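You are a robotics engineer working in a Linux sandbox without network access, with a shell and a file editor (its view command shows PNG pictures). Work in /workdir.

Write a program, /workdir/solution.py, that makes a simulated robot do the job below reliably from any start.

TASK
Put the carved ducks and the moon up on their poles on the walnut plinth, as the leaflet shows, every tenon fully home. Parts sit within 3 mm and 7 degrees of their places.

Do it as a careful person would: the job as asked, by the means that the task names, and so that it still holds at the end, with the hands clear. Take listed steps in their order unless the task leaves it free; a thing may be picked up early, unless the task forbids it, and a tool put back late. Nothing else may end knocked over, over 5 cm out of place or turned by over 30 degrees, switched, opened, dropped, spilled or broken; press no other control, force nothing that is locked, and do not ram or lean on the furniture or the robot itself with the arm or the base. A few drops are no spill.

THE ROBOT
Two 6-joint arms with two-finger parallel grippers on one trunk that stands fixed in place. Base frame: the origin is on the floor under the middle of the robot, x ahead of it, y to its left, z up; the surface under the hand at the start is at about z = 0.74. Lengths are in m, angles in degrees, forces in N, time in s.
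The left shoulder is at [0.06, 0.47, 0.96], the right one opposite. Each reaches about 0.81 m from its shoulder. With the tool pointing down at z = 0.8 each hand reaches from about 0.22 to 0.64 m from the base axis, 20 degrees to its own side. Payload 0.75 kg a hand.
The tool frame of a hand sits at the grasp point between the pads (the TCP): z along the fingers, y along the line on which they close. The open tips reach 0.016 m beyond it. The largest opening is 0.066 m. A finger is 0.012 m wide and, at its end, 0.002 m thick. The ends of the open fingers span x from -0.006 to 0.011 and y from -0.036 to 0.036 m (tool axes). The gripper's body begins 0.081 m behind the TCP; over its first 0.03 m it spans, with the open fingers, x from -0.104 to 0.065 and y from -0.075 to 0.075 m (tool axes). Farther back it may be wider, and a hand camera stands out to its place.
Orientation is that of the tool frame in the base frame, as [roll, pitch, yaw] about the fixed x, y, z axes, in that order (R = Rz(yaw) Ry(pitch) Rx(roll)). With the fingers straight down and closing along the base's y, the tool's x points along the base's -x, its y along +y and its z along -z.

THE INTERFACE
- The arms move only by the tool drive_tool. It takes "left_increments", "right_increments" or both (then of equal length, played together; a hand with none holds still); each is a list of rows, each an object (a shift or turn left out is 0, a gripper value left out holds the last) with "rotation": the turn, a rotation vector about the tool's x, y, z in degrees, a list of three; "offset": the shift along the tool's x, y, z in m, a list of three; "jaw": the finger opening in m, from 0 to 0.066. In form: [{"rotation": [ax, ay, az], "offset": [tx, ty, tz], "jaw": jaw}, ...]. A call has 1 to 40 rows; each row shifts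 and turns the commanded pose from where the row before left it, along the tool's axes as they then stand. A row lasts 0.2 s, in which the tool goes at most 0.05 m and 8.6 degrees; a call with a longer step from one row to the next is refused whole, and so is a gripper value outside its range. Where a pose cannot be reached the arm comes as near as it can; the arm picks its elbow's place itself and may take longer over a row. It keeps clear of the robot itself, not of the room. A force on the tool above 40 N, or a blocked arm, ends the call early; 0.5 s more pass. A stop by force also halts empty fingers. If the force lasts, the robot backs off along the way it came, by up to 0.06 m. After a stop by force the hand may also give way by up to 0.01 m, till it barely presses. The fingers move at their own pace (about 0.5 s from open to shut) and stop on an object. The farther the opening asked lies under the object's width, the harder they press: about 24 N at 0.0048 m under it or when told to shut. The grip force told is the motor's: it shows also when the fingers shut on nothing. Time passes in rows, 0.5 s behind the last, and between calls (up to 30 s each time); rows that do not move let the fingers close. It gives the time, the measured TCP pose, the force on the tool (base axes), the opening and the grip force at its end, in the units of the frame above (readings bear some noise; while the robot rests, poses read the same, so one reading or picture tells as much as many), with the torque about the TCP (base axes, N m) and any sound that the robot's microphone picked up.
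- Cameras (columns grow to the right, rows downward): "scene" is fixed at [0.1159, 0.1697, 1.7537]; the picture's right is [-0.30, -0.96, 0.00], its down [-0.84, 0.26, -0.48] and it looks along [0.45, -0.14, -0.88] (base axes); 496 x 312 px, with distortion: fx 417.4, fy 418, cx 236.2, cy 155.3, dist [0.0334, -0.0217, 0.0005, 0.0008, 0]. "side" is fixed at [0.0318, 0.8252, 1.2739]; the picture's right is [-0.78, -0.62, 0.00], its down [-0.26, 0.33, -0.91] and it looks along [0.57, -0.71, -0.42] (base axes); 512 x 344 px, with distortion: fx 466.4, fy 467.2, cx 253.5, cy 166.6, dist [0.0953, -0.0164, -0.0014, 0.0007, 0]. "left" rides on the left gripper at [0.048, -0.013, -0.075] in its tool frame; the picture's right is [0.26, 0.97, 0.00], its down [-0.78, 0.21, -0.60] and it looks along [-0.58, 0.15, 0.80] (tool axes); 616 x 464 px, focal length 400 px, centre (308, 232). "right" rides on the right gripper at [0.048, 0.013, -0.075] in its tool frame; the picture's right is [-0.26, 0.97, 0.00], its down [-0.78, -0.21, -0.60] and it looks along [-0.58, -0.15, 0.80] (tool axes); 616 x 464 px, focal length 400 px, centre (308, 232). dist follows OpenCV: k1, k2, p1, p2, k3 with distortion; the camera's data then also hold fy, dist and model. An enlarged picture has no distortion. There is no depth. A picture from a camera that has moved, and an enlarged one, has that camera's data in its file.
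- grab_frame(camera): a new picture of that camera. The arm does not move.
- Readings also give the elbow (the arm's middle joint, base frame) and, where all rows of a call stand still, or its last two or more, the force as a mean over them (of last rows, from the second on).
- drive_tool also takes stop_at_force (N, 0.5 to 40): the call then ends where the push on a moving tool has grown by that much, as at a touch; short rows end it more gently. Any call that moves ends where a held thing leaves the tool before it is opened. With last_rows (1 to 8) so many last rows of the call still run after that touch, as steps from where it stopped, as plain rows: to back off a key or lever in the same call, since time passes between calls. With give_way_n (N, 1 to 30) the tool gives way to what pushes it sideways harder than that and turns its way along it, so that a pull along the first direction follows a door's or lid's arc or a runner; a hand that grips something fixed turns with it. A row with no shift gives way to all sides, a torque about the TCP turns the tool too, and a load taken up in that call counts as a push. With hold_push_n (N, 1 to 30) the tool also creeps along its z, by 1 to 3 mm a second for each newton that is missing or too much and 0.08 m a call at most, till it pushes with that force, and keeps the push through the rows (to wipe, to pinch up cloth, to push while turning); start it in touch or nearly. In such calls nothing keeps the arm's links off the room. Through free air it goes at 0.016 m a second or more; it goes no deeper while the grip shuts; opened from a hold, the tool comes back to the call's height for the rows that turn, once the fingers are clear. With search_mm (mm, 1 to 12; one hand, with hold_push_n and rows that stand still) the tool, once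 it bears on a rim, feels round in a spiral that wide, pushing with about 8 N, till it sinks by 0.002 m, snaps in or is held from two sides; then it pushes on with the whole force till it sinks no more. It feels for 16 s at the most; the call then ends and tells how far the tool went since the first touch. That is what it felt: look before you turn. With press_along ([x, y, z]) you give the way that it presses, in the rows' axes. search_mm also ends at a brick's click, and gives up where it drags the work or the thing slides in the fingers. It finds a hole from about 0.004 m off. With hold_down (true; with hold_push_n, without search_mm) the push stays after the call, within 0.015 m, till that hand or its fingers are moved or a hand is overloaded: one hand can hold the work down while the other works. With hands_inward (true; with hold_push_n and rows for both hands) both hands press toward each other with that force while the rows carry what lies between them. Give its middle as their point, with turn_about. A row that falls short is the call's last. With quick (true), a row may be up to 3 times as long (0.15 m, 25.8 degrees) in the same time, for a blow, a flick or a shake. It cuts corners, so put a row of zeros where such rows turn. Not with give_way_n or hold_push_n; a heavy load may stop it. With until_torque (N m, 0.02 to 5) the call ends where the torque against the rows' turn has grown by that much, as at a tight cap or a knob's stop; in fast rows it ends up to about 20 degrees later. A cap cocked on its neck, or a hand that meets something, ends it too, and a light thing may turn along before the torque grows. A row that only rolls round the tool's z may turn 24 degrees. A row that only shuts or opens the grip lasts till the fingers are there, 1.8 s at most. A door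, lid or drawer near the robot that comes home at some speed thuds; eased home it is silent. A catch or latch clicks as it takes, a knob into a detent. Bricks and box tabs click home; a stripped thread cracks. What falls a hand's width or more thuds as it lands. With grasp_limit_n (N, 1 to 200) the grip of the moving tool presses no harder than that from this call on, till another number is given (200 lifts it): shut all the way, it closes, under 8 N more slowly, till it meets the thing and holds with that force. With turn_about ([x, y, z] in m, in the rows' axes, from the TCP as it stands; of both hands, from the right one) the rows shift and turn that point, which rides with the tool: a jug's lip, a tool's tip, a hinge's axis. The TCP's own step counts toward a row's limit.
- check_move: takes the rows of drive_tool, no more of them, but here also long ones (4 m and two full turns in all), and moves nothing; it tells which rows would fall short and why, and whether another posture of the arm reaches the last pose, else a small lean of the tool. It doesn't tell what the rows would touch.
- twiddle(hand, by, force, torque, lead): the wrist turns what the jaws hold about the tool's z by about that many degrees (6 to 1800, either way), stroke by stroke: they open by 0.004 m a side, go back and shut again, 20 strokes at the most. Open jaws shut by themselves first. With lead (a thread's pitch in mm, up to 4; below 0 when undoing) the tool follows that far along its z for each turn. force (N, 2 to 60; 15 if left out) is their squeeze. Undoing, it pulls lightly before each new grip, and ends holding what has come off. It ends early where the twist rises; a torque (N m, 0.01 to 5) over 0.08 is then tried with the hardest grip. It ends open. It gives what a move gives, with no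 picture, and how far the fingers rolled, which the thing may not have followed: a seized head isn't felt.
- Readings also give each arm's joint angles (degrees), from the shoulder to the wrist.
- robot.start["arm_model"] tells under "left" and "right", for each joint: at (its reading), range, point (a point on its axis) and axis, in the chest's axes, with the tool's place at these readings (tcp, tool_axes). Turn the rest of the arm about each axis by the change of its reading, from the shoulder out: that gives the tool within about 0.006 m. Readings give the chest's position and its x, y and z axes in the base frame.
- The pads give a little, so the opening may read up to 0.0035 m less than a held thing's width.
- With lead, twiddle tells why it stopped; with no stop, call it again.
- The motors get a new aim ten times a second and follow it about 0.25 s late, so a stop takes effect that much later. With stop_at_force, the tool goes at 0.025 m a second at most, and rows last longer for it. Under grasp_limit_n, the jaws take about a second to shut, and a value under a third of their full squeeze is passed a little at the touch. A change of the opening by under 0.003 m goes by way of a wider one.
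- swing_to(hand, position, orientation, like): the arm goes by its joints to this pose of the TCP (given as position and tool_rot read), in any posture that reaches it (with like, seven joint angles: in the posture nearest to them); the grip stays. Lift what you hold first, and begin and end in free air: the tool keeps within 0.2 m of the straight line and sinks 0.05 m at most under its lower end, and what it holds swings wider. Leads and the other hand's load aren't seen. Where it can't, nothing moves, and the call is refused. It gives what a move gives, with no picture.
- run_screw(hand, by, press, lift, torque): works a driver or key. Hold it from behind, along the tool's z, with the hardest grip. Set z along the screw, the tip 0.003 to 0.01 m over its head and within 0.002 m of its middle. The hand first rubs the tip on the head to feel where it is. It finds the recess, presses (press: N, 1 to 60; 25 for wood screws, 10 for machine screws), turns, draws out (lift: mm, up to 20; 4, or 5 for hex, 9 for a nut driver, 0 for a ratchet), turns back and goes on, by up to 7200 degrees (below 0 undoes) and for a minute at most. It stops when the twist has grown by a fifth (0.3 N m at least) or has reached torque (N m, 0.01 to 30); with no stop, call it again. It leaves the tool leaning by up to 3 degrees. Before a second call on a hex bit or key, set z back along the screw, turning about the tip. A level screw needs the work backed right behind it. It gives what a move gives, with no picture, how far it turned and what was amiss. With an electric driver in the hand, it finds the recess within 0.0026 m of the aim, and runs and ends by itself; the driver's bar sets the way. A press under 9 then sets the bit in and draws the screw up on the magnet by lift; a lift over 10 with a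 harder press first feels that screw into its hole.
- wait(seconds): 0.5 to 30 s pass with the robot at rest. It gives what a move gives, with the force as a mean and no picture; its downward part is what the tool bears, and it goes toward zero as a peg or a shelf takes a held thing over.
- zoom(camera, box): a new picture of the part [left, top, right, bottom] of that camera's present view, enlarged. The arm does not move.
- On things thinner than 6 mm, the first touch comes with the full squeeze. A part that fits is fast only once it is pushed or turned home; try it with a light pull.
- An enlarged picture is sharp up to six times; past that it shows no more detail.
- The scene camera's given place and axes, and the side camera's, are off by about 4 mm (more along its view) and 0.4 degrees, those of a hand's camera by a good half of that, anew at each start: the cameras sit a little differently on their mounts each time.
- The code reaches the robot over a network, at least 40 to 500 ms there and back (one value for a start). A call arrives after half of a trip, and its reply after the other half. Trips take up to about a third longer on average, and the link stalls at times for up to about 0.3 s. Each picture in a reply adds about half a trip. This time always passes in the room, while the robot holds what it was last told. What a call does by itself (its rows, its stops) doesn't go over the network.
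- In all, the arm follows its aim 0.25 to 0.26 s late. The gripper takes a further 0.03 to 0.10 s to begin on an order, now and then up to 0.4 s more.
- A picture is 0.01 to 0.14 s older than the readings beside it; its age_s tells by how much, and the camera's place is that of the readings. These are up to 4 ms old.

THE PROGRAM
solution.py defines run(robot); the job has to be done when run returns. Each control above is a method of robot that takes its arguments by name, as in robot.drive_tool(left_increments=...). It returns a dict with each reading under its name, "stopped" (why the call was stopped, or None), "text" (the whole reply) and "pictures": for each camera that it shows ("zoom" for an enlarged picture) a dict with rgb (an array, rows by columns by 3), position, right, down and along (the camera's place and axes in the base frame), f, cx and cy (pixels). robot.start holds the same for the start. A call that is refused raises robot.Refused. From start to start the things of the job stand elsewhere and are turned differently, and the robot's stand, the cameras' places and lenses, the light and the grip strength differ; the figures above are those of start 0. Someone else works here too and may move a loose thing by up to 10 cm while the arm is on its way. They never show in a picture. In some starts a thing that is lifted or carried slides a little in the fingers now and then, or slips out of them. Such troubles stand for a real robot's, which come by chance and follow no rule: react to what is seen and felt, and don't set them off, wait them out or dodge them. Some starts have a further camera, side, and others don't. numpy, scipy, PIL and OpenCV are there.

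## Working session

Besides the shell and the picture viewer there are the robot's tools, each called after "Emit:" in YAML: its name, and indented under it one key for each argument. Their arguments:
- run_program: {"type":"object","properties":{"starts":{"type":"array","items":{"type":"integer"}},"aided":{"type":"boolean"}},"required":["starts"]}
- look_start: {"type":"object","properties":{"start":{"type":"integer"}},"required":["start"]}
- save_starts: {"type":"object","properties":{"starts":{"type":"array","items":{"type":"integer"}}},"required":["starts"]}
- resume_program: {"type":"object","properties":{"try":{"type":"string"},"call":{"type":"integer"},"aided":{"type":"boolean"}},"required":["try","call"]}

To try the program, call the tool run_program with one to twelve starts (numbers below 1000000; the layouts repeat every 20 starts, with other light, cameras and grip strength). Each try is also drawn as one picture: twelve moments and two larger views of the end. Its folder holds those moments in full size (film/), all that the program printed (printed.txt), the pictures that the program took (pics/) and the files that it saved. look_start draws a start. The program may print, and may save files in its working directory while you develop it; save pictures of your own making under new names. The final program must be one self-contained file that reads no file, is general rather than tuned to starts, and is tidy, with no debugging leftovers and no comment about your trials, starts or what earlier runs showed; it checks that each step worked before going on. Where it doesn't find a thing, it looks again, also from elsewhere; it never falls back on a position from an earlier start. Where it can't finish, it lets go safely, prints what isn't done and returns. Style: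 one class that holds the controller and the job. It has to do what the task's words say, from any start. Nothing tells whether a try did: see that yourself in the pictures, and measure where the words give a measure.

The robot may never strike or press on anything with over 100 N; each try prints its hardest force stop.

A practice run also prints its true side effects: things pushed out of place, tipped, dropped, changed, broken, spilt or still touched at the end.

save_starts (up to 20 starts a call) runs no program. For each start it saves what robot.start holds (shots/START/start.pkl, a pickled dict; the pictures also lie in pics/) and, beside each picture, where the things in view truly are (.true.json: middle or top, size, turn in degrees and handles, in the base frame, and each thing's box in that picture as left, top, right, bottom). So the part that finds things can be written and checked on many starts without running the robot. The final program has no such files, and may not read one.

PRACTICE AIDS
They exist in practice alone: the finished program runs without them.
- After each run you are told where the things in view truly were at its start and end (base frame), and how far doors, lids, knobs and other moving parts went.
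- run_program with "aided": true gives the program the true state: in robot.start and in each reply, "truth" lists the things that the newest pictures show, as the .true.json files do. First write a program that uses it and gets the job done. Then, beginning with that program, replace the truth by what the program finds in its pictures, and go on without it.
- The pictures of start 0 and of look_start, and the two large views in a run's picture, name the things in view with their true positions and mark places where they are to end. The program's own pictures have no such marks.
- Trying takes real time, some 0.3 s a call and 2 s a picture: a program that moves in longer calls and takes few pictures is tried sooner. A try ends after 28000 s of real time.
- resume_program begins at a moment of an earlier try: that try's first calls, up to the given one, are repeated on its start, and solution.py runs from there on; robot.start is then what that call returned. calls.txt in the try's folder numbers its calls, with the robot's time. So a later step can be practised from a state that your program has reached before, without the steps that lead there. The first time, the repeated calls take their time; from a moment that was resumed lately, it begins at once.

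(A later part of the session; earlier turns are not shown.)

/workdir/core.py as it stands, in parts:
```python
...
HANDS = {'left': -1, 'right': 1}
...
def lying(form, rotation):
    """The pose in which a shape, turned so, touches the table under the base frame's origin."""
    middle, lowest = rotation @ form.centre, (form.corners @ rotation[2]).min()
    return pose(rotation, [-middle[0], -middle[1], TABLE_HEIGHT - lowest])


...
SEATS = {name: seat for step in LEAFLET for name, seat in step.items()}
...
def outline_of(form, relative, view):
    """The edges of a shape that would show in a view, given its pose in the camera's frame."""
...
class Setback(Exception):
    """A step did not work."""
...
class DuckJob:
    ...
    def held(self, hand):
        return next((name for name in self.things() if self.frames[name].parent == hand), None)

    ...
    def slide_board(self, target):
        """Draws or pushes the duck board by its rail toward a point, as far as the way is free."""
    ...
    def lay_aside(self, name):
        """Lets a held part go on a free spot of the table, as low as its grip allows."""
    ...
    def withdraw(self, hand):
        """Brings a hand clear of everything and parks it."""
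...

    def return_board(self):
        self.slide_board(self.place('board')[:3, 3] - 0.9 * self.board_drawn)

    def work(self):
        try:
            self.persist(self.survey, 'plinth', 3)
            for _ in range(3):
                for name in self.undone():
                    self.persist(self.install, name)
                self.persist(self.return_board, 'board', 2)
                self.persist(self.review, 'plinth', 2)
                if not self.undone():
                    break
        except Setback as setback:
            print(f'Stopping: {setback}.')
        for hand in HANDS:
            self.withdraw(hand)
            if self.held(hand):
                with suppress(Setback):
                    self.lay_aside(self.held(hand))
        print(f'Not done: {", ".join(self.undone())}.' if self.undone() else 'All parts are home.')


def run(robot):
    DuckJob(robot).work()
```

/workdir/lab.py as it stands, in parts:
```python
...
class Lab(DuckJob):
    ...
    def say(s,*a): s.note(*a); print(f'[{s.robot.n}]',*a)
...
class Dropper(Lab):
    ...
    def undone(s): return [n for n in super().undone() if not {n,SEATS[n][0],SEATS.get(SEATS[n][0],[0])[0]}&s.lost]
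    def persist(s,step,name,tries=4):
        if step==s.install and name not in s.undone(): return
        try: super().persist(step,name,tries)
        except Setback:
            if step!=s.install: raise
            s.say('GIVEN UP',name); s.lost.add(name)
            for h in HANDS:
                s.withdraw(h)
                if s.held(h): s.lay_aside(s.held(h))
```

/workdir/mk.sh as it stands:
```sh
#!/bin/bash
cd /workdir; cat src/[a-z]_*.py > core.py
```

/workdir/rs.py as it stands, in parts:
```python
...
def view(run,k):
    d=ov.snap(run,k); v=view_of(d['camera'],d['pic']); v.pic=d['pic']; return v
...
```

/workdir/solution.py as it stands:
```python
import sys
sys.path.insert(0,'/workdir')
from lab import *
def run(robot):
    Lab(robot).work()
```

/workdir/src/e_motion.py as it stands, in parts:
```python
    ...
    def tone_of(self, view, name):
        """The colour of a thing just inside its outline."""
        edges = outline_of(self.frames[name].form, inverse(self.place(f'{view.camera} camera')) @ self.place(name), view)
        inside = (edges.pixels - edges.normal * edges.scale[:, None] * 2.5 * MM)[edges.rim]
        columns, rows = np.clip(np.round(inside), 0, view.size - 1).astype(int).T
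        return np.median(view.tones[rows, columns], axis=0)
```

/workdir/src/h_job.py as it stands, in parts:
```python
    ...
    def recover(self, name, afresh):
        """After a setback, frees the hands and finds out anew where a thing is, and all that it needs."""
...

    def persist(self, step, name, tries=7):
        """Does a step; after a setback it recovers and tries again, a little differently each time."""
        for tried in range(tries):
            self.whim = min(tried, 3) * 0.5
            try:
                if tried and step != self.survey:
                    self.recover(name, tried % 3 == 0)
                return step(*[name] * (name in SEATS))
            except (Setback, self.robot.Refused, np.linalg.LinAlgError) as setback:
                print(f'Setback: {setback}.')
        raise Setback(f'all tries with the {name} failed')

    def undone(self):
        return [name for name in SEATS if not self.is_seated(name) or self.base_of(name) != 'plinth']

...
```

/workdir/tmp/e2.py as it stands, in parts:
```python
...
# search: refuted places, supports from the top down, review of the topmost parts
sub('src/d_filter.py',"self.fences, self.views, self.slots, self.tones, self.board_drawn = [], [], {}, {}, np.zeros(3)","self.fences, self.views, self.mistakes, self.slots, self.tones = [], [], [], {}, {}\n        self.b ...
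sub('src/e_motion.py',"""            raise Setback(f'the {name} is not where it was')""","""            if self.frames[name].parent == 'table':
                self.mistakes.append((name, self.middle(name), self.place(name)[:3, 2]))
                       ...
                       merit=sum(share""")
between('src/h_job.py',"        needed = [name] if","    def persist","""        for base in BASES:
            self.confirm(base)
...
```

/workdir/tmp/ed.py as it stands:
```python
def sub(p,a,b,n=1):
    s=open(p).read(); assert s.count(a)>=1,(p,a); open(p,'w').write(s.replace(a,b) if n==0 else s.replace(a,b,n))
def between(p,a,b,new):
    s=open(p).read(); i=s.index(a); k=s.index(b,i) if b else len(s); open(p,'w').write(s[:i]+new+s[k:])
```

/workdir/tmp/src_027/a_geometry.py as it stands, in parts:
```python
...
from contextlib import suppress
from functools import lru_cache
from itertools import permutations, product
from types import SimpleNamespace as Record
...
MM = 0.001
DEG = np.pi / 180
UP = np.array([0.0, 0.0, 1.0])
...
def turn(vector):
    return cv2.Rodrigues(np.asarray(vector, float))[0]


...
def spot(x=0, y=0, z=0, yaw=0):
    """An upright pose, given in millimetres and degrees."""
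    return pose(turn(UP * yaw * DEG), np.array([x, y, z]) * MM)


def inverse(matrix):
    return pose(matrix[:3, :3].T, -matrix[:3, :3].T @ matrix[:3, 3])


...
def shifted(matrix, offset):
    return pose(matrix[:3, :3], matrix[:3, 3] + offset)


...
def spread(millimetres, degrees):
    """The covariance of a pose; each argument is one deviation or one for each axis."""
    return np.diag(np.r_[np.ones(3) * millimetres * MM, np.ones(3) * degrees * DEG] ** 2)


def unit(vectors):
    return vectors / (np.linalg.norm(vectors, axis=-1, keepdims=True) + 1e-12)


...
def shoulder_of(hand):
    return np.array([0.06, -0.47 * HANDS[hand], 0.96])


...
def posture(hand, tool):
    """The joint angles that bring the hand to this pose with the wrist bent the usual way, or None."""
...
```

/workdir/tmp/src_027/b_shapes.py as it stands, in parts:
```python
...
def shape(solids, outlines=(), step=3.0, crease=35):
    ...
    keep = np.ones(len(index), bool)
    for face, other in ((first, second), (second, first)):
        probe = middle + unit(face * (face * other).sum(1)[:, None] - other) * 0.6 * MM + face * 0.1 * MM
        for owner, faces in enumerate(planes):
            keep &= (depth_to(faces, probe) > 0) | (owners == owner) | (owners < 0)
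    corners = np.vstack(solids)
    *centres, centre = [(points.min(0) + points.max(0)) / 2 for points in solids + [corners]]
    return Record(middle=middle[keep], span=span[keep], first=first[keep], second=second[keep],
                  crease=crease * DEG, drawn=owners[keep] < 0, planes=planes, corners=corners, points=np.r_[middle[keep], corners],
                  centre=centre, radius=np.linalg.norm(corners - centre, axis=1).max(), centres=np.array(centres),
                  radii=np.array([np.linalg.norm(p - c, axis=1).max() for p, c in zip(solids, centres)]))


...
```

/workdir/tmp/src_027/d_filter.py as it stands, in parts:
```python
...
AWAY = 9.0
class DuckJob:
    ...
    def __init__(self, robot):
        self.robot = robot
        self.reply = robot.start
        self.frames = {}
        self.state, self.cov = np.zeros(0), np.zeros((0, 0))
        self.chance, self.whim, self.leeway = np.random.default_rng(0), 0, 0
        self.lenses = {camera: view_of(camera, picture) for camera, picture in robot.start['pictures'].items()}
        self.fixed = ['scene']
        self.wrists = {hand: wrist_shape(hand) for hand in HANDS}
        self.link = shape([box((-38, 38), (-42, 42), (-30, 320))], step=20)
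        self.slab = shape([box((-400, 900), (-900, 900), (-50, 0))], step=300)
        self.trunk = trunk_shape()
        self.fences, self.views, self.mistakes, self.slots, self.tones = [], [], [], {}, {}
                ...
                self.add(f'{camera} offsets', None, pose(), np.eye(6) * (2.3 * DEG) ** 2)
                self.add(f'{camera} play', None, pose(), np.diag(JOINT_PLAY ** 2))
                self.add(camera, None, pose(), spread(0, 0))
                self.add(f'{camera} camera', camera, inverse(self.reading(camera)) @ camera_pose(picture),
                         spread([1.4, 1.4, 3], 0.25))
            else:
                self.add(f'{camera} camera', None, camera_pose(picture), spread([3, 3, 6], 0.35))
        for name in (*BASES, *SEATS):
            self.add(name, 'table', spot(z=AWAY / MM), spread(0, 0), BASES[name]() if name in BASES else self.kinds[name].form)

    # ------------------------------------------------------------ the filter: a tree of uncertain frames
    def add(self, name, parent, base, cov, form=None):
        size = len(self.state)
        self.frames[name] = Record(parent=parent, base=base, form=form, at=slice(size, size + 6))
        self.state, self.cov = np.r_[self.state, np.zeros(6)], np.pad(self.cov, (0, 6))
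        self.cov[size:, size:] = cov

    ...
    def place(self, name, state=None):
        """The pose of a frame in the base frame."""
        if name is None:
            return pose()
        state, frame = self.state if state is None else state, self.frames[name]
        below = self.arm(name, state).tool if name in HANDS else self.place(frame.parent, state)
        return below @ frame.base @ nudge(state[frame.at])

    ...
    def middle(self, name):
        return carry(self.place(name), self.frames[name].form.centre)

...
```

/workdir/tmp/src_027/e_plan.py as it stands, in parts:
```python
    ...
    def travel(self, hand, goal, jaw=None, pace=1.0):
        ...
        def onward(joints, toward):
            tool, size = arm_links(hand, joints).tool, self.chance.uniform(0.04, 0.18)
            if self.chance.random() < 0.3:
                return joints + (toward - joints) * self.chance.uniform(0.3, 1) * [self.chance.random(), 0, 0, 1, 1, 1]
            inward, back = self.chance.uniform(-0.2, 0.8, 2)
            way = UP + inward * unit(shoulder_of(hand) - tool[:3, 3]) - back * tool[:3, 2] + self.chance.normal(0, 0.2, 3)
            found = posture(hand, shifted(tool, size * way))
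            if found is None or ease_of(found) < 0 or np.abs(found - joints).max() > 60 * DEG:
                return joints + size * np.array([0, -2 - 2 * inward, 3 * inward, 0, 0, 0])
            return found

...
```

```bash
cd /workdir && cat src/e_route.py src/f_search.py
```

```text
    # ------------------------------------------------------------ choosing grips

    def fits(self, name, hold):
        """Whether the fingers can come to a grip and shut there without the part being in their way."""
        if hold.fits is None:
            part, width = [(self.kinds[name].form, pose())], round(hold.width / MM)
            opened = [(finger_shape(width + SPARE / MM), backed(hold.pose, back)) for back in (0, 0.015, 0.03)]
            palm = [(knuckle_shape(width), hold.pose), (self.wrists['left'], hold.pose)]
            hold.fits = (gap_between([(finger_shape(width), hold.pose)], part, MM) > -1.5 * MM
                         and gap_between(opened, part, 3 * MM) > 2.5 * MM and gap_between(palm, part, 0.01) > 5 * MM)
        return hold.fits

    def strain(self, hand, tool, like, lift):
        """The cost of reaching a pose from a posture, of backing off from it and of lifting from it."""
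        ease = np.inf
        for station in (shifted(tool, UP * lift), backed(tool), tool):
            joints = self.solve(hand, station)
            ease = -1 if joints is None else min(ease, ease_of(joints))
            if ease < 0:
                return np.inf
        return 3 * np.exp(-ease / 7) + 0.15 * np.abs(joints - like).max()

    def crowding(self, hand, tool, width, obstacles, lift):
        """The cost of what stands near the open hand at a pose, backed off and lifted."""
        room = 0.024
        for station in (tool, backed(tool), shifted(tool, UP * lift)):
            fingers, *rest = self.limbs(hand, self.solve(hand, station), width + SPARE)
            room = min(2 * gap_between([fingers], obstacles, room / 2), gap_between(rest, obstacles, room))
            if room < 2.5 * MM:
                return np.inf
        return 4 * np.exp(-room / (6 * MM))

    def choices(self, name, places, holds, obstacles, most=4, like=None, lift=LIFT):
        """The best ways to hold a part at any of some places, so many for each hand, point and side of it."""
        reachable = []
        for where, (hand, hold) in product(places, holds):
            tool = where @ hold.pose
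            if tool[2, 2] < 0.3 and np.linalg.norm(backed(tool, HAND_LENGTH)[:3, 3] - shoulder_of(hand)) < 0.62:
                cost = (hold.cost + self.strain(hand, tool, self.angles[hand] if like is None else like, lift)
                        + np.linalg.norm(tool[:3, 3] - where[:3, 3]) / 0.2 + self.whim * self.chance.random())
                reachable.append(Record(cost=cost, hand=hand, hold=hold, where=where, tool=tool))
        found = {}
        for way in cheapest(reachable):
            rivals = found.setdefault((way.hand, way.hold.point, *np.round(way.hold.pose[:3, 2] * 0.99)), [])
            if (len(rivals) < most or way.cost < rivals[-1].cost - 0.2) and self.fits(name, way.hold):
                way.joints = self.solve(way.hand, way.tool)
                way.cost += self.crowding(way.hand, way.tool, way.hold.width, obstacles, lift)
                rivals[:] = cheapest(rivals + [way])[:most]
        return cheapest(sum(found.values(), []))

    def onward_cost(self, way, shift, obstacles):
        """The cost of going on level from a way of holding a thing."""
        tool = shifted(way.tool, shift)
        cost = self.strain(way.hand, tool, way.joints, LOW_LIFT)
        return cost if cost == np.inf else cost + self.crowding(way.hand, tool, way.hold.width, obstacles, LOW_LIFT)

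    def meeting(self, giver, taker, obstacles):
        """The cost and the part's pose for passing it from hand to hand."""
        def gripper(way, spare, back):
            tool, width = backed(way.hold.pose, back), round((way.hold.width + spare) / MM)
            return [(finger_shape(width), tool), (knuckle_shape(width), tool), (self.wrists[way.hand], tool)]

        pads = [carry(way.hold.pose, PAD) for way in (giver, taker)]
        if giver.hand == taker.hand or np.linalg.norm(pads[0] - pads[1]) < 0.011:
            return np.inf, None
        room = 0.012
        for one, other, back in ((giver, taker, 0), (taker, giver, 0), (giver, taker, 0.02), (taker, giver, 0.02)):
            room = gap_between(gripper(one, 0, 0), gripper(other, SPARE, back), room)
            if room < 2.5 * MM:
                return np.inf, None
        left, right = (way.hold.pose[:3, 2] for way in sorted((giver, taker), key=lambda way: way.hand))
        level = Rotation.align_vectors([[0, 1, 0]], [right - left])[0].as_matrix()
        places = [pose(turn(UP * yaw * DEG) @ turn([0, pitch * DEG, 0]) @ level, [x, 0, TABLE_HEIGHT + 0.15])
                  for x, yaw, pitch in product((0.3, 0.36), (-20, 0, 20), range(0, 360, 30))]
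        best, ways = (np.inf, None), (giver, taker)
        costs = [sum(self.strain(way.hand, where @ way.hold.pose, way.joints, 0) for way in ways)
                 + 4 * np.exp(-room / (3 * MM)) for where in places]
        for index in np.argsort(costs)[:6]:
            if costs[index] < best[0] - 0.2:
                cost = costs[index] + sum(self.crowding(way.hand, places[index] @ way.hold.pose, way.hold.width,
                                                        obstacles, 0) for way in ways)
                best = min(best, (cost, places[index]), key=lambda option: option[0])
        return best

    def grip_on(self, name):
        """The grip in which a part is held now."""
        hand = self.holder(name)
        return Record(pose=inverse(self.place(name)) @ self.place(hand), width=self.opening(hand) + MM,
                      point=None, cost=0, fits=True)

    def lift_for(self, name):
        return LOW_LIFT if self.frames[name].parent == 'table' else LIFT

    def first_grips(self, name, holds):
        """The ways to pick a part up; one that has strayed is given more leeway toward table and cloths."""
        lift = self.lift_for(name)
        where = shifted(self.place(name), UP * MM * (lift < LIFT))
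        for self.leeway in (0, 0.02, 0.04, 0.07):
            starts = self.choices(name, [where], holds, self.obstacles(but=name), 8, lift=lift)
            if starts:
                return starts
        self.leeway = 0
        return []

    def route(self, name):
        """How to hold a part first, and where it goes then: to its seat, or to a meeting with the other hand."""
        kind, holder, (support, seat) = self.kinds[name], self.holder(name), SEATS[name]
        holds = list(product(HANDS, kind.grips))
        starts = ([Record(cost=0, hand=holder, hold=self.grip_on(name), joints=self.angles[holder])] if holder
                  else self.first_grips(name, holds))
        if not starts:
            return None
        obstacles, seats = self.obstacles(but=name), [self.place(support) @ seat @ twin for twin in kind.twins]
        best = Record(cost=np.inf)
        for start in starts:
            if start.cost < best.cost:
                for end in self.choices(name, seats, [(start.hand, start.hold)], obstacles, 1, start.joints):
                    if start.cost + end.cost < best.cost:
                        best = Record(cost=start.cost + end.cost, start=start, taker=None, where=end.where)
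        if best.cost < 6:
            return best
        ends = self.choices(name, seats[:1], holds, obstacles)
        for start, end in sorted(product(starts, ends), key=lambda pair: pair[0].cost + pair[1].cost):
            if start.cost + end.cost + 4 < best.cost:
                cost, where = self.meeting(start, end, obstacles)
                if start.cost + end.cost + cost + 3 < best.cost:
                    best = Record(cost=start.cost + end.cost + cost + 3, start=start, taker=end, where=where)
        if best.cost < np.inf:
            return best
        if not ends:
            raise Setback(f'no grip brings the {name} to its seat')
        return self.roundabout(name, starts[0], ends, holds, obstacles)

    def roundabout(self, name, start, ends, holds, obstacles):
        """A passing to the other hand after which, if may be, one more leads to the seat."""
        best = Record(cost=np.inf)
        for index in self.chance.permutation(len(holds))[:500]:
            between = Record(hand=holds[index][0], hold=holds[index][1], joints=self.angles[holds[index][0]])
            if between.hand != start.hand and best.cost > 4 and self.fits(name, between.hold):
                cost, where = self.meeting(start, between, obstacles)
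                cost += between.hold.cost
                if cost < best.cost:
                    cost += min(8, *(end.cost + self.meeting(between, end, obstacles)[0] for end in ends[:10:2]))
                    if cost < best.cost:
                        best = Record(cost=cost, start=start, taker=between, where=where)
        if best.cost == np.inf:
            raise Setback(f'the {name} cannot be passed on')
        return best

    # ------------------------------------------------------------ searching

    def sweep(self, view, name, places, stride):
        """The given poses, each shifted level by up to half a stride to where it fits the view, best first."""
        camera, form, ranked = self.place(f'{view.camera} camera'), self.frames[name].form, []
        if view.camera == 'scene' and name in self.tones:
            unlike = (((view.tones - self.tones[name]) / [0.55, 0.17, 0.25]) ** 2).sum(2)
            view.maps, view.focus = {}, cv2.dilate(np.exp(-unlike / 2).astype(np.float32), np.ones((9, 9)))
        for where in places:
            relative = inverse(camera) @ where
            edges = outline_of(form, relative, view)
            edges = some_of(edges, ~hidden_by(form, inverse(relative)[:3, 3], edges.lifted, 0))
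            if edges.weight.sum() < 3:
                continue
            edges = some_of(edges, slice(None, None, len(edges.weight) // 130 + 1))
            middle = edges.points.mean(0)
            shrink = int(np.clip(form.radius * view.f / middle[2] / 22, 1, 4))
            reach = min(int(0.55 * stride * view.f / middle[2] / shrink / 8 + 1) * 8, 72)
            scores = shift_scores(view, shrink, edges.pixels, edges.normal, edges.weight, reach)
            cell = np.array(np.unravel_index(scores.argmax(), scores.shape)[::-1]) - reach
            ray = camera[:3, :3] @ (middle / middle[2] + np.r_[cell * shrink / view.f, 0])
            old = carry(camera, middle)
            new = camera[:3, 3] + ray * (old[2] - camera[2, 3]) / ray[2]
            ranked.append((scores.max() * min(len(edges.weight) / 60, 1), shifted(where, new - old)))
        view.maps, view.focus = {}, None
        return [where for _, where in sorted(ranked, key=lambda entry: -entry[0])]

    def leads_around(self, camera, name, centre, across=1):
        """Closer views of the likeliest places near a point, each with some poses in which the thing may lie there."""
        form, eye, large = self.frames[name].form, self.place(f'{camera} camera')[:3, 3], name in BASES
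        stride = 0.15 if large else 0.12
        lies = ([spot(z=TABLE_HEIGHT / MM, yaw=yaw) for yaw in range(-132, -47, 6)] if large else
                [lying(form, turn(UP * yaw * DEG) @ rest) for yaw in range(0, 360, 15) for rest in self.kinds[name].rests])
        leaning = [] if large else [lying(form, tumble) for tumble in Rotation.random(900, self.chance).as_matrix()]
        cells = [np.r_[centre[:2] + np.array(cell) * stride, 0] for cell in product((-1, 0, 1), range(-across, across + 1))]
        view = self.picture(camera, np.r_[centre[:2], TABLE_HEIGHT], (across + 0.3) * stride)
        others = [other for other in self.things() if other != name and not self.holder(other)]
        taken = [(self.middle(other), self.frames[other].form.radius * (1.2 if large else 0.3))
                 for other in others if (other in BASES) == large]
        fresh = []
        for where in self.sweep(view, name, [shifted(lie, cell) for lie, cell in product(lies, cells)], stride):
            middle = carry(where, form.centre)
            if all(np.linalg.norm(np.cross(other - middle, unit(eye - middle))) > size for other, size in taken):
                fresh.append(middle)
                taken.append((middle, 0.4 * form.radius))
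        under = [] if large else [(self.frames[other].form, self.place(other)) for other in others]

        def raised(where, way):
            while under and gap_between([(form, where)], under, MM) < -0.5 * MM:
                where = shifted(where, way / way[2] * MM)
            return where

        for middle in fresh[:4]:
            view = self.picture(camera, middle, form.radius + 0.02)
            ranked = [self.sweep(view, name, [shifted(lie, middle * [1, 1, 0]) for lie in some], form.radius)[:4]
                      for some in (lies, leaning)]
            yield view, 'table', [raised(where, eye - middle) for where in sum(ranked, [])]

    def leads(self, name):
        """Views with poses to try for a thing: its known places, then ever farther around, then from elsewhere."""
        frame, last = self.frames[name], self.middle(name)
        known = [(frame.parent, self.place(name))] if last[2] < AWAY / 2 else []
        known += [(parent, self.place(parent) @ base) for parent, base in (self.slots.get(name), SEATS.get(name))
                  if parent != frame.parent] if name in self.slots else []
        last = last if known else np.array([0.55, 0.1, TABLE_HEIGHT])
        for camera, (parent, where) in product(self.fixed, known):
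            yield self.picture(camera, carry(where, frame.form.centre), frame.form.radius + 0.02), parent, [where]
        tiles = [np.array(tile) for tile in product((0.38, 0.68), (-0.42, -0.1, 0.22, 0.54), [TABLE_HEIGHT])]
        yield from self.leads_around('scene', name, last, 1 if known else 3)
        for tile in sorted(tiles, key=lambda tile: np.linalg.norm(tile - last)):
            yield from self.leads_around('scene', name, tile)
        for hand in sorted(HANDS, key=lambda hand: HANDS[hand] * last[1]):
            if not self.held(hand) and self.watch(hand, last, [name], 60, 0.3):
                self.look([hand])
                for parent, where in known[:1]:
                    yield self.picture(hand, last, frame.form.radius + 0.03), parent, [where]
                yield from self.leads_around(hand, name, last)
                self.withdraw(hand)

    def suppose(self, name, parent, where):
        """Notes a thing at a pose, with the doubt that suits the way it stands there."""
        self.reset(name, parent, inverse(self.place(parent)) @ where, spread(0.3, 0.5))
        if name in BASES:
            self.stand(name, 8, 4)
        elif parent == 'table':
            self.loosen(name, [4, 4, 2], [8, 8, 6], pose(None, self.middle(name)))

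    def is_steady(self, name):
        """Whether a thing's weight falls between the points at which it touches what is around it."""
        points = carry(self.place(name), self.frames[name].form.points)
        touching = np.any([depth_to(planes, carry(inverse(where), points)) < 4 * MM
                           for form, where in self.obstacles(but=name) for planes in form.planes], axis=0)
        ways = np.array([turn(UP * angle * DEG)[0] for angle in range(0, 360, 30)])
        return touching.any() and ((points[touching] - points.mean(0)) @ ways.T).max(0).min() > -5 * MM

    def try_out(self, view, name, parent, where):
        """How well a thing fits a view near a pose; the filter stays as it was."""
        frame = self.frames[name]
        before = frame.parent, frame.base, self.state.copy(), self.cov.copy()
        self.suppose(name, parent, where)
        share = self.measure(view, [name]).get(name, 0)
        shown = list(self.edges_of(view, [name], self.state).values())
        share -= 0.08 * sum(other == name and np.linalg.norm(middle - self.middle(name)) < 0.008
                            and abs(axis @ self.place(name)[:3, 2]) > 0.94 for other, middle, axis in self.mistakes)
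        share -= 0.2 * (share > FAIR and not self.is_steady(name))
        found = Record(parent=parent, where=self.place(name),
                       merit=sum(share * min(2 * edges.portion.sum(), 1) for edges in shown),
                       score=sum((share - FAIR) * edges.weight.sum() for edges in shown))
        frame.parent, frame.base, self.state, self.cov = before
        return found

    def find(self, name):
        """Finds out anew where a thing is that no hand holds; tells whether it was found."""
        best, was_seated = Record(merit=FAIR, parent=None), self.is_seated(name)
        for view, parent, places in self.leads(name):
            tries = [self.try_out(view, name, parent, where) for where in places]
            best = max([best, *sorted(tries, key=lambda found: found.score)[-1:]], key=lambda found: found.merit)
            if best.merit > (CLEAR if best.parent == 'table' and name in SEATS else SURE):
                break
        if best.parent:
            self.suppose(name, best.parent, best.where)
            self.strays |= {name} if best.parent == 'table' else set()
            self.missing([name], self.fixed, self.middle(name), self.frames[name].form.radius + 0.02)
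            if self.is_seated(name) and not was_seated:
                self.check_home(name)
        return best.parent is not None

    def stand(self, name, millimetres, degrees):
        """Notes that a thing stands on the table, about where it was last known."""
        where = self.place(name)
        level = spot(*where[:2, 3] / MM, 0, np.arctan2(where[1, 0], where[0, 0]) / DEG)
        self.reset(name, 'table', level, spread([millimetres, millimetres, 0.2], [0.1, 0.1, degrees]))

    # ------------------------------------------------------------ the survey

    def deal(self, names, parent, slots, costs, cov):
        """Gives each part the slot that suits it."""
        for row, column in zip(*linear_sum_assignment(costs)):
            self.reset(names[row], parent, slots[column], cov)
            self.slots[names[row]] = parent, slots[column]

    def sort_rack(self):
        """Tells the poles and the moon apart by their outlines."""
        names, slots = [*POLE_LENGTHS, 'moon'], [spot(*slot, RACK_TOP) for slot in RACK_SLOTS]
        cov, costs = spread([0.4, 0.4, 0.1], [0.4, 0.4, 1]), []
        self.see(['rack'], self.fixed, carry(self.place('rack'), UP * 0.06), 0.15)
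        for name in names:
            costs.append([-self.weigh(name, 'rack', slot, cov) for slot in slots])
            self.reset(name, 'table', spot(z=AWAY / MM), cov)
        self.deal(names, 'rack', slots, costs, cov)
        self.note_tones(names)

    def sort_board(self):
        """Tells the woods of bodies and heads apart by their colours."""
        self.see(['board'], self.fixed, self.middle('board'), 0.15)
        for piece, x, z, cov in (('body', -44.8, MAT_TOP, spread([1, 1, 0.1], [0.3, 0.3, 1.5])),
                                 ('head', 50, RAIL_TOP, spread([0.4, 0.4, 0.1], [0.6, 0.6, 1.5]))):
            names, slots = [f'{wood} {piece}' for wood in WOODS], [spot(x, row, z) for row in BOARD_ROWS]
            self.deal(names, 'board', slots, -np.eye(len(names)), cov)
            self.note_tones(names)
            tones = np.array([self.tones[name] for name in names])
            costs = [((tones - tones.mean(0) - tone) ** 2).sum(1) for tone in WOODS.values()]
            self.deal(names, 'board', slots, costs, cov)
            self.note_tones(names)

    def note_tones(self, names):
        """Keeps the colours of some parts, which must nearly all show where they were dealt."""
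        shares = self.study_all()
        if sum(shares[name] < SEEN for name in names) > 1:
            raise Setback(f'the parts on the {self.base_of(names[0])} were not made out')
        self.tones |= {name: self.tone_of(self.views[0], name) for name in names}

    def survey(self):
        """Finds plinth, rack and board, and on them the parts; flatter views join once all that is known."""
        self.fixed = ['scene']
        for name in self.things():
            self.reset(name, 'table', spot(z=AWAY / MM), spread(0, 0))
        for hand in HANDS:
            self.measure(self.picture(hand), [hand])
            self.park(hand)
        for name in BASES:
            if not self.find(name):
                raise Setback(f'the {name} was not found')
        self.fences = [(form, self.place(name)) for name, form in clutter_shapes().items()]
        self.sort_rack()
        self.sort_board()
        self.fixed = [camera for camera in self.lenses if camera not in HANDS]
        self.look(self.fixed, self.middle('plinth'), 0.22)
        for hand, name in (('left', 'rack'), ('right', 'board')):
            self.watch(hand, carry(self.place(name), UP * 0.04), [name, 'plinth'], 55, 0.3)
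            self.see([name], [hand])
```

```bash
cd /workdir && cat src/g_hands.py
```

```text
    # ------------------------------------------------------------ taking and placing

    def approach(self, hand, tools, jaw=None):
        """Travels to the first of some poses that is within reach and free; an idle other arm makes room."""
        load = self.load(hand)
        reachable = [joints for joints in (self.solve(hand, tool) for tool in tools)
                     if joints is not None and ease_of(joints) > -2]
        if not reachable:
            raise Setback('a place is out of reach')
        rooms = [gap_between(limbs + [(form, limbs[0][1] @ where) for form, where in load], self.obstacles(), 0.02)
                 for limbs in (self.limbs(hand, joints, jaw) for joints in reachable)]
        goal, other = reachable[int(np.argmax(rooms))], OTHER[hand]
        if not self.load(other) and gap_between(self.limbs(hand, goal), self.limbs(other, self.angles[other]),
                                                0.08) < 0.08:
            self.withdraw(other)
        self.travel(hand, goal, jaw)

    def grasp(self, name, hand, hold):
        """Shuts a hand on a thing that stands, lies or is held by the other hand."""
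        def goal(back=0.0):
            return backed(self.place(name) @ hold.pose, back)

        giver = self.holder(name)
        cameras = [hand, giver] if giver else [hand]
        waits = ((0.06, 0), (0.05, 0.03), (0.09, 0), (0.03, 0.07), (0.08, 0.05), (0.05, 0.11), (BACK_OFF, 0))
        self.approach(hand, [shifted(goal(back), UP * up) for back, up in waits], min(hold.width + SPARE, OPEN))
        self.see([name], cameras)
        self.travel(hand, *self.trace(hand, [goal(BACK_OFF)]), pace=0.3)
        self.see([name], cameras)
        self.settle(hand, goal(0.025), goal()[:3, 2], 2 * MM)
        self.glide(hand, goal(0.004), pace=0.2)
        self.settle(hand, goal(), goal()[:3, 2], 0.8 * MM)
        self.relax(hand)
        self.set_jaws(hand, 0)
        if abs(self.opening(hand) + MM - hold.width) > 5 * MM:
            self.let_go(hand, hold.width)
            raise Setback(f'the fingers missed the {name}')
        self.attach(name, hand)

    def take(self, name, hand, hold):
        """Takes a part over from the other hand, or lifts it, so slowly that its tenon takes nothing along."""
        giver, under, lift = self.holder(name), self.frames[name].parent, self.lift_for(name)
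        self.grasp(name, hand, hold)
        if giver:
            self.let_go(giver)
        else:
            start = self.place(hand)
            for share, step in ((0.28, MM), (0.56, MM), (1, 5 * MM)):
                self.glide(hand, shifted(start, UP * lift * share), step)
            self.jostle(under)
        self.loosen(name, 1.5, 5)
        self.see([name], [hand, giver] if giver else [hand])
        if giver:
            self.withdraw(giver)

    def board_stroke(self, target):
        """The longest free shift of the board toward a point, with a grip that can go along; or None."""
        kind, where = self.kinds['board'], self.place('board')
        fellows = [(self.frames[name].form, self.place(name)) for name in ('plinth', 'rack')]
        shift = (target - where[:3, 3]) * [1, 1, 0]
        while np.linalg.norm(shift) > 0.02:
            if gap_between([(kind.form, shifted(where, shift))], fellows) > 0.002:
                ways = self.choices('board', [where], product(HANDS, kind.grips), self.obstacles(but='board'))
                for way in ways:
                    way.shift, way.cost = shift, way.cost + self.onward_cost(way, shift, [(self.trunk, pose())])
                if cheapest(ways):
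                    return cheapest(ways)[0]
            shift = shift * 0.85
        return None

    def slide_board(self, target):
        """Draws or pushes the duck board by its rail toward a point, as far as the way is free."""
        for _ in range(4):
            way = self.board_stroke(target)
            if not way:
                return
            self.grasp('board', way.hand, way.hold)
            where = self.place('board')
            self.glide(way.hand, shifted(self.place(way.hand), way.shift), pace=0.15)
            self.stand('board', 3, 3)
            self.board_drawn += (self.place('board') - where)[:3, 3]
            self.let_go(way.hand)
            self.see(['board'], [way.hand, 'scene'], self.middle('board'), 0.16)

    def top_of(self, name):
        """The point of a lying part's upper side that is about over its weight."""
        form, where = self.frames[name].form, self.place(name)
        core = np.argmin(np.linalg.norm(form.centres - form.middle.mean(0), axis=1))
        column = form.centres[core] + np.arange(0, 0.1, 0.3 * MM)[:, None] * where[2, :3]
        return carry(where, column[depth_to(form.planes[core], column) < 0][-1])

    def rake_stroke(self, name):
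        """A touch on a part's top and a free shift that brings it as near to open ground as may be."""
        form, where, top = self.frames[name].form, shifted(self.place(name), UP * 2 * MM), self.top_of(name)
        obstacles = self.obstacles(but=name)
        ways = self.choices(name, [pose(None, top)], product(HANDS, touches()), obstacles, 6, lift=LOW_LIFT)
        shifts = [turn(UP * angle * DEG) @ [length, 0, 0]
                  for length, angle in product((0.025, 0.05, 0.08, 0.12), range(0, 360, 15))]
        left = [np.linalg.norm((top + shift - OPEN_GROUND) * [1, 0.4, 0]) + 0.02 * self.whim * self.chance.random()
                for shift in shifts]
        for index in np.argsort(left)[:60] if ways else ():
            steps = np.linspace(0, shifts[index], int(np.linalg.norm(shifts[index]) / 0.012) + 2)[:0:-1]
            if all(gap_between([(form, shifted(where, step))], obstacles, MM) > -0.5 * MM for step in steps):
                for way in ways[:25]:
                    if all(self.onward_cost(way, step, obstacles) < np.inf for step in steps):
                        return way, shifts[index]
        raise Setback(f'the {name} lies where the fingers cannot get at it')

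    def rake(self, name):
        """Presses the shut fingertips on a part that no grip reaches, and draws it out."""
        def goal(height):
            return shifted(way.hold.pose, self.top_of(name) + UP * height)

        way, shift = self.rake_stroke(name)
        self.approach(way.hand, [backed(goal(0.005), back) for back in (0.06, 0.09, BACK_OFF)], MM)
        self.see([name], [way.hand])
        self.travel(way.hand, *self.trace(way.hand, [backed(goal(0.005), 0.02)]), pace=0.3)
        self.glide(way.hand, goal(0.005), pace=0.2)
        self.settle(way.hand, goal(0.004), -UP, MM)
        self.glide(way.hand, goal(-0.005), 0.003, pace=0.1)
        self.follow(way.hand, self.trace(way.hand, line(goal(-0.005), shifted(goal(-0.005), shift), 0.005)), pace=0.12)
        self.glide(way.hand, shifted(goal(LOW_LIFT), shift), pace=0.2)
        self.glide(way.hand, backed(self.place(way.hand)))
        self.suppose(name, 'table', shifted(self.place(name), shift))
        self.withdraw(way.hand)
        if not self.find(name):
            raise Setback(f'the {name} was lost from sight')

    def let_go(self, hand, width=0):
        self.relax(hand)
        self.set_jaws(hand, min(max(width, self.opening(hand)) + SPARE, OPEN))
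        self.glide(hand, backed(self.place(hand)))

    def holding(self, name, where):
        """The hand's pose that brings its part to a pose."""
        return where @ inverse(self.place(name)) @ self.place(self.holder(name))

    def lay_aside(self, name):
        """Lets a held part go on a free spot of the table, as low as its grip allows."""
        hand, kind, hold = self.holder(name), self.kinds[name], self.grip_on(name)
        resting = [turn(UP * yaw * DEG) @ rest @ twin[:3, :3]
                   for yaw, rest, twin in product(range(0, 360, 30), kind.rests, kind.twins)]
        hanging = [attitude(heading, tilt, 0, roll) @ hold.pose[:3, :3].T
                   for heading, tilt, roll in product(range(-90, 91, 30), (0, 30, 60), range(0, 360, 90))]
        for turns, height in ((resting, 1), (resting, 8), (resting, 16), (hanging, 2), (hanging, 20), (hanging, 45)):
            places = [spot(*point, height) @ lying(kind.form, rotation) for point, rotation in product(OPEN_SPOTS, turns)]
            for way in self.choices(name, places, [(hand, hold)], self.obstacles(but=name), 1)[:1]:
                self.approach(hand, [self.holding(name, shifted(way.where, UP * LIFT))])
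                self.glide(hand, self.holding(name, way.where), pace=0.15)
                self.suppose(name, 'table', shifted(way.where, -UP * height * MM))
                self.let_go(hand)
                return self.withdraw(hand)
        raise Setback(f'the {name} cannot be laid down')

    def jostle(self, name):
        """Notes that a thing may have been pushed, and with it all that it stands on."""
        if self.is_seated(name):
            self.loosen(name, [0.1, 0.1, 0], [0.4, 0.4, 0.7])
            self.jostle(self.frames[name].parent)
        elif name != 'table':
            self.loosen(self.base_of(name), [0.8, 0.8, 0], [0, 0, 0.4])

    def home_of(self, name):
        """The place of a part on the plinth, free of the play in the joints under it."""
        return self.home_of(SEATS[name][0]) @ SEATS[name][1] if name in SEATS else self.place(name)

    def check_home(self, name):
        """Tells by the last pictures whether a part is fully home; if not, it counts as loose."""
        (support, seat), cov = SEATS[name], spread([0.15, 0.15, 1.2], [0.5, 0.5, 1])
        bases = [seat @ spot(z=height) for height in range(0, 15, 2)]
        self.reset(name, support, max(bases, key=lambda base: self.weigh(name, support, base, cov)), cov)
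        share = max(self.measure(view, [name]).get(name, 0) for view in self.views)
        if share < FAIR or (inverse(self.place(support) @ seat) @ self.place(name))[2, 3] > 0.9 * MM:
            self.attach(name, 'table')
            return False
        self.reset(name, support, seat, spread([0.15, 0.15, 0.1], [0.4, 0.4, 1]))
        self.study_all()
        return True

    def mount(self, name, twin):
        """Lines a held part up over its seat, lowers it home and lets it go."""
        hand, (support, seat) = self.holder(name), SEATS[name]
        joint, other = self.kinds[name].joint, OTHER[hand]

        def over(height, short=0.0):
            """A tenon that bears on the rim skids away from the shoulder, so it is aimed a little short."""
            where = pose(self.home_of(name)[:3, :3], carry(self.place(support) @ seat, UP * height)) @ twin
            return shifted(self.holding(name, where), unit((shoulder_of(hand) - where[:3, 3]) * [1, 1, 0]) * short)

        def miss():
            return (inverse(self.place(support) @ seat) @ self.place(name) @ inverse(twin))[:3, 3]

        def check(names, *more):
            self.see(names, [other, hand, *more], carry(self.place(support) @ seat, UP * 0.012), 0.05)

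        def sinks(aim, below, steps):
            for _ in range(steps):
                self.glide(hand, aim(), 0.003, pace=0.1)
                if miss()[2] < below:
                    return True
            return False

        self.approach(hand, [over(LIFT + up) for up in (0.01, 0.02, 0)])
        self.watch(other, carry(self.place(support) @ seat, UP * 0.015), [support, name], 25)
        self.see([name, support], [other, hand])
        for _ in range(5):
            self.glide(hand, over(joint + 0.009))
            self.settle(hand, over(joint + 0.0055), -UP, 2 * MM)
            check([name, support], *self.fixed)
            self.settle(hand, over(joint + 0.0035, MM), -UP, MM)
            entered = sinks(lambda: over(min(miss()[2], joint) - 0.003, 0.3 * MM), joint - 0.004, 6)
            self.jostle(support)
            if entered:
                sinks(lambda: over(-MM), 1.5 * MM, 3)
                check([name])
                if miss()[2] < joint / 2 and np.linalg.norm(miss()[:2]) < 2.5 * MM:
                    break
            self.glide(hand, shifted(self.place(hand), UP * (joint + 0.009 - miss()[2])))
            check([name, support])
        else:
            raise Setback(f'the {name} did not go into its seat')
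        if abs(turn_of(inverse(self.home_of(name) @ twin) @ self.place(name))[2]) > 2 * DEG:
            self.glide(hand, self.holding(name, self.home_of(name) @ twin), pace=0.1)
            self.jostle(support)
        self.reset(name, support, seat, spread([0.15, 0.15, 1.2], [0.5, 0.5, 1]))
        self.jostle(support)
        self.let_go(hand)
        self.look([other, hand, *self.fixed], self.middle(name), self.frames[name].form.radius + 0.02)
        if not self.check_home(name):
            raise Setback(f'the {name} is not fully home')

    def install(self, name):
        """Brings a part from wherever it is to its seat, after what it is to stand on."""
        support, seat = SEATS[name]
        if support in self.undone():
            if self.holder(name):
                self.lay_aside(name)
            self.install(support)
        if self.base_of(name) == 'board':
            self.slide_board(np.r_[BOARD_AT_HAND, self.place('board')[1:3, 3]])
        for _ in range(9):
            if self.is_seated(name):
                return
            way = self.route(name)
            if not way:
                self.rake(name)
            elif not self.holder(name):
                self.take(name, way.start.hand, way.start.hold)
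            elif way.taker:
                self.approach(way.start.hand, [self.holding(name, way.where)])
                self.take(name, way.taker.hand, way.taker.hold)
            else:
                self.mount(name, inverse(self.place(support) @ seat) @ way.where)
        raise Setback(f'the {name} never came to a grip that suits its seat')
```

```bash
cd /workdir && cat > tmp/e1.py <<'EOF'
from ed import *
sub('src/a_geometry.py','from functools import lru_cache\n','from functools import lru_cache, partial\n')
sub('src/b_shapes.py','''                  crease=crease * DEG, drawn=owners[keep] < 0, planes=planes, corners=corners, points=np.r_[middle[keep], corners],
                  centre=centre, radius=np.linalg.norm(corners - centre, axis=1).max(), centres=np.array(centres),
''','''                  crease=crease * DEG, drawn=owners[keep] < 0, planes=planes, corners=corners,
                  points=np.r_[middle[keep], corners], centre=centre, centres=np.array(centres),
                  radius=np.linalg.norm(corners - centre, axis=1).max(),
''')
sub('src/d_filter.py','''            self.add(name, 'table', spot(z=AWAY / MM), spread(0, 0), BASES[name]() if name in BASES else self.kinds[name].form)
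''','''            form = BASES[name]() if name in BASES else self.kinds[name].form
            self.add(name, 'table', spot(z=AWAY / MM), spread(0, 0), form)
''')
sub('src/d_filter.py','''        self.reply = robot.start
''','''        self.reply = robot.start
        self.troubles = (Setback, robot.Refused, ValueError)
''')
sub('src/e_motion.py','''        edges = outline_of(self.frames[name].form, inverse(self.place(f'{view.camera} camera')) @ self.place(name), view)
''','''        relative = inverse(self.place(f'{view.camera} camera')) @ self.place(name)
        edges = outline_of(self.frames[name].form, relative, view)
''')
sub('src/e_plan.py','''            way = UP + inward * unit(shoulder_of(hand) - tool[:3, 3]) - back * tool[:3, 2] + self.chance.normal(0, 0.2, 3)
            found = posture(hand, shifted(tool, size * way))
''','''            way = UP + inward * unit(shoulder_of(hand) - tool[:3, 3]) - back * tool[:3, 2]
            found = posture(hand, shifted(tool, size * (way + self.chance.normal(0, 0.2, 3))))
''')
sub('src/f_search.py','''                [lying(form, turn(UP * yaw * DEG) @ rest) for yaw in range(0, 360, 15) for rest in self.kinds[name].rests])
''','''                [lying(form, turn(UP * yaw * DEG) @ rest)
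                 for yaw, rest in product(range(0, 360, 15), self.kinds[name].rests)])
''')
sub('src/f_search.py','''        cells = [np.r_[centre[:2] + np.array(cell) * stride, 0] for cell in product((-1, 0, 1), range(-across, across + 1))]
''','''        cells = [np.r_[centre[:2] + np.array(cell) * stride, 0]
                 for cell in product((-1, 0, 1), range(-across, across + 1))]
''')
sub('src/g_hands.py','''            places = [spot(*point, height) @ lying(kind.form, rotation) for point, rotation in product(OPEN_SPOTS, turns)]
''','''            places = [spot(*point, height) @ lying(kind.form, rotation)
                      for point, rotation in product(OPEN_SPOTS, turns)]
''')
between('src/h_job.py','    def persist(self','    def undone(self','''    def persist(self, step, name=None, tries=7):
        """Does a step; after a setback it finds the named thing anew and tries again, a little differently."""
        for tried in range(tries):
            self.whim = min(tried, 3) * 0.5
            try:
                if tried and name:
                    self.recover(name, tried % 3 == 0)
                return step()
            except self.troubles as setback:
                print(f'Setback: {setback}.')
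        raise Setback(f'all tries with the {name or "survey"} failed')

''')
EOF
cat ed.py; python3 tmp/e1.py; sed -n 38,60p src/h_job.py
```

```text
def sub(p,a,b,n=1):
    s=open(p).read(); assert s.count(a)>=1,(p,a); open(p,'w').write(s.replace(a,b) if n==0 else s.replace(a,b,n))
def between(p,a,b,new):
    s=open(p).read(); i=s.index(a); k=s.index(b,i) if b else len(s); open(p,'w').write(s[:i]+new+s[k:])

    def persist(self, step, name=None, tries=7):
        """Does a step; after a setback it finds the named thing anew and tries again, a little differently."""
        for tried in range(tries):
            self.whim = min(tried, 3) * 0.5
            try:
                if tried and name:
                    self.recover(name, tried % 3 == 0)
                return step()
            except self.troubles as setback:
                print(f'Setback: {setback}.')
        raise Setback(f'all tries with the {name or "survey"} failed')

    def undone(self):
        return [name for name in SEATS if not self.is_seated(name) or self.base_of(name) != 'plinth']

    def review(self):
        """Looks the finished work over from the front; a part on top that is in place vouches for those below."""
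        middle = carry(self.place('plinth'), UP * 0.11)
        tops = [name for name in SEATS if all(support != name for support, _ in SEATS.values())]
        self.withdraw('right')
        self.watch('left', middle, list(SEATS), 25, 0.35)
        doubtful = self.missing(tops, ['left', *self.fixed], middle, 0.17)
```

```bash
cd /workdir && cat > tmp/e2.py <<'EOF'
from ed import *
between('src/h_job.py','    def return_board(self','def run(robot)','''    def return_board(self):
        self.slide_board(self.place('board')[:3, 3] - 0.9 * self.board_drawn)

    def assemble(self):
        """Puts the parts up in the leaflet's order, and again those that the review finds amiss."""
        for _ in range(3):
            for name in self.undone():
                self.persist(partial(self.install, name), name)
            with suppress(Setback):
                self.persist(self.return_board, 'board', 3)
            self.persist(self.review, 'plinth', 2)
            if not self.undone():
                break

    def clear_hands(self):
        for hand in HANDS:
            with suppress(*self.troubles):
                self.withdraw(hand)
                if self.held(hand):
                    self.lay_aside(self.held(hand))

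    def work(self):
        """Does the job; however that ends, it lets go, puts the board back and tells what is not done."""
        try:
            self.persist(self.survey, tries=3)
            self.assemble()
        except Setback as setback:
            print(f'Stopping: {setback}.')
            self.clear_hands()
            with suppress(*self.troubles):
                self.return_board()
        self.clear_hands()
        print(f'Not done: {", ".join(self.undone())}.' if self.undone() else 'All parts are home.')
        if np.linalg.norm(self.board_drawn) > 0.04:
            print('Not done: the board is not back in its place.')


''')
s=open('lab.py').read()
a=s.index("    def persist(s,step,name,tries=4):")
s=s[:a]+'''    def persist(s,step,name=None,tries=4):
        part=name in SEATS
        if part and name not in s.undone(): return
        try: super().persist(step,name,tries)
        except Setback:
            if not part: raise
            s.say('GIVEN UP',name); s.lost.add(name); s.clear_hands()
'''
open('lab.py','w').write(s)
EOF
python3 tmp/e2.py; ./mk.sh; awk 'length>120{print FILENAME": "FNR}' core.py; python3 -m pyflakes core.py 2>&1 | head; cat t7.py; (time timeout 550 python3 t7.py 12) 2>&1 | tail -15
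```

```text
python3.13: No module named pyflakes
from sand import *
import sys,traceback
class S2(Sand):
    def route(s,n):
        t=time.time(); r=super().route(n); w=r.start
        if not s.holder(n) or time.time()-t>8: print('route',n,f'{time.time()-t:.1f}s',round(r.cost,1),w.hand,np.round(w.hold.point or 0),(s.place(n)@w.hold.pose)[:3,2],r.taker and r.taker.hand)
        return r
    def travel(s,h,goal,jaw=None,pace=1):
        try:
            t=time.time(); super().travel(h,goal,jaw); t=time.time()-t
            if t>2: print('   travel',h,round(t,1))
        except Setback:
            ob=s.obstacles(h)
            print(''.join(traceback.format_stack()[-5:-1]))
            for q in (s.angles[h],goal): print((q/DEG).round(),arm_links(h,q).tool[:3,3],[[round(gap_between([l],[o])*1000) for l in s.limbs(h,q,jaw)] for o in ob if gap_between(s.limbs(h,q,jaw),[o])<.015])
            raise
    def watch(s,h,*a,**k):
        r=super().watch(h,*a,**k)
        if not r: print('   NO WATCH',h,a[1])
        return r
for st in sys.argv[1:]:
    t=time.time(); j=S2(int(st),False); j.work(); print(st,'board',j.place('board')[:3,3],f'{time.time()-t:.0f}s')
route walnut body 3.2s 6.5 right [22  0 14] [-0.    0.26 -0.97] left
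route short pole 3.2s 1.1 left [ 0.  0. 27.] [-0.04 -0.5  -0.87] None
route shortest pole 3.6s 1.5 left [ 0.  0. 35.] [-0.04 -0.5  -0.87] None
route black body 6.2s 8.5 right [ 3  0 14] [-0.   -0.26 -0.97] left
route cherry body 3.9s 9.2 right [-3  0 14] [ 0. -0. -1.] left
route pale head 4.2s 7.7 right [-1.  0. 40.] [-0.    0.71 -0.71] left
route cherry head 4.1s 6.6 right [-1.  0. 40.] [-0.   -0.26 -0.97] left
route walnut head 3.9s 6.6 right [-1.  0. 40.] [-0.   -0.26 -0.97] left
route black head 2.1s 7.4 right [-1.  0. 40.] [ 0.    0.26 -0.97] left
All parts are home.
12 board [ 0.55 -0.15  0.74] 103s

real	1m44.289s
user	1m44.338s
sys	0m0.182s
```

```bash
cd /workdir && cp core.py solution.py && mkdir -p tmp/src_028 && cp src/*.py tmp/src_028/; df -h /workdir | tail -1
```

```text
/dev/vda        252G   17G   65G  21% /
```

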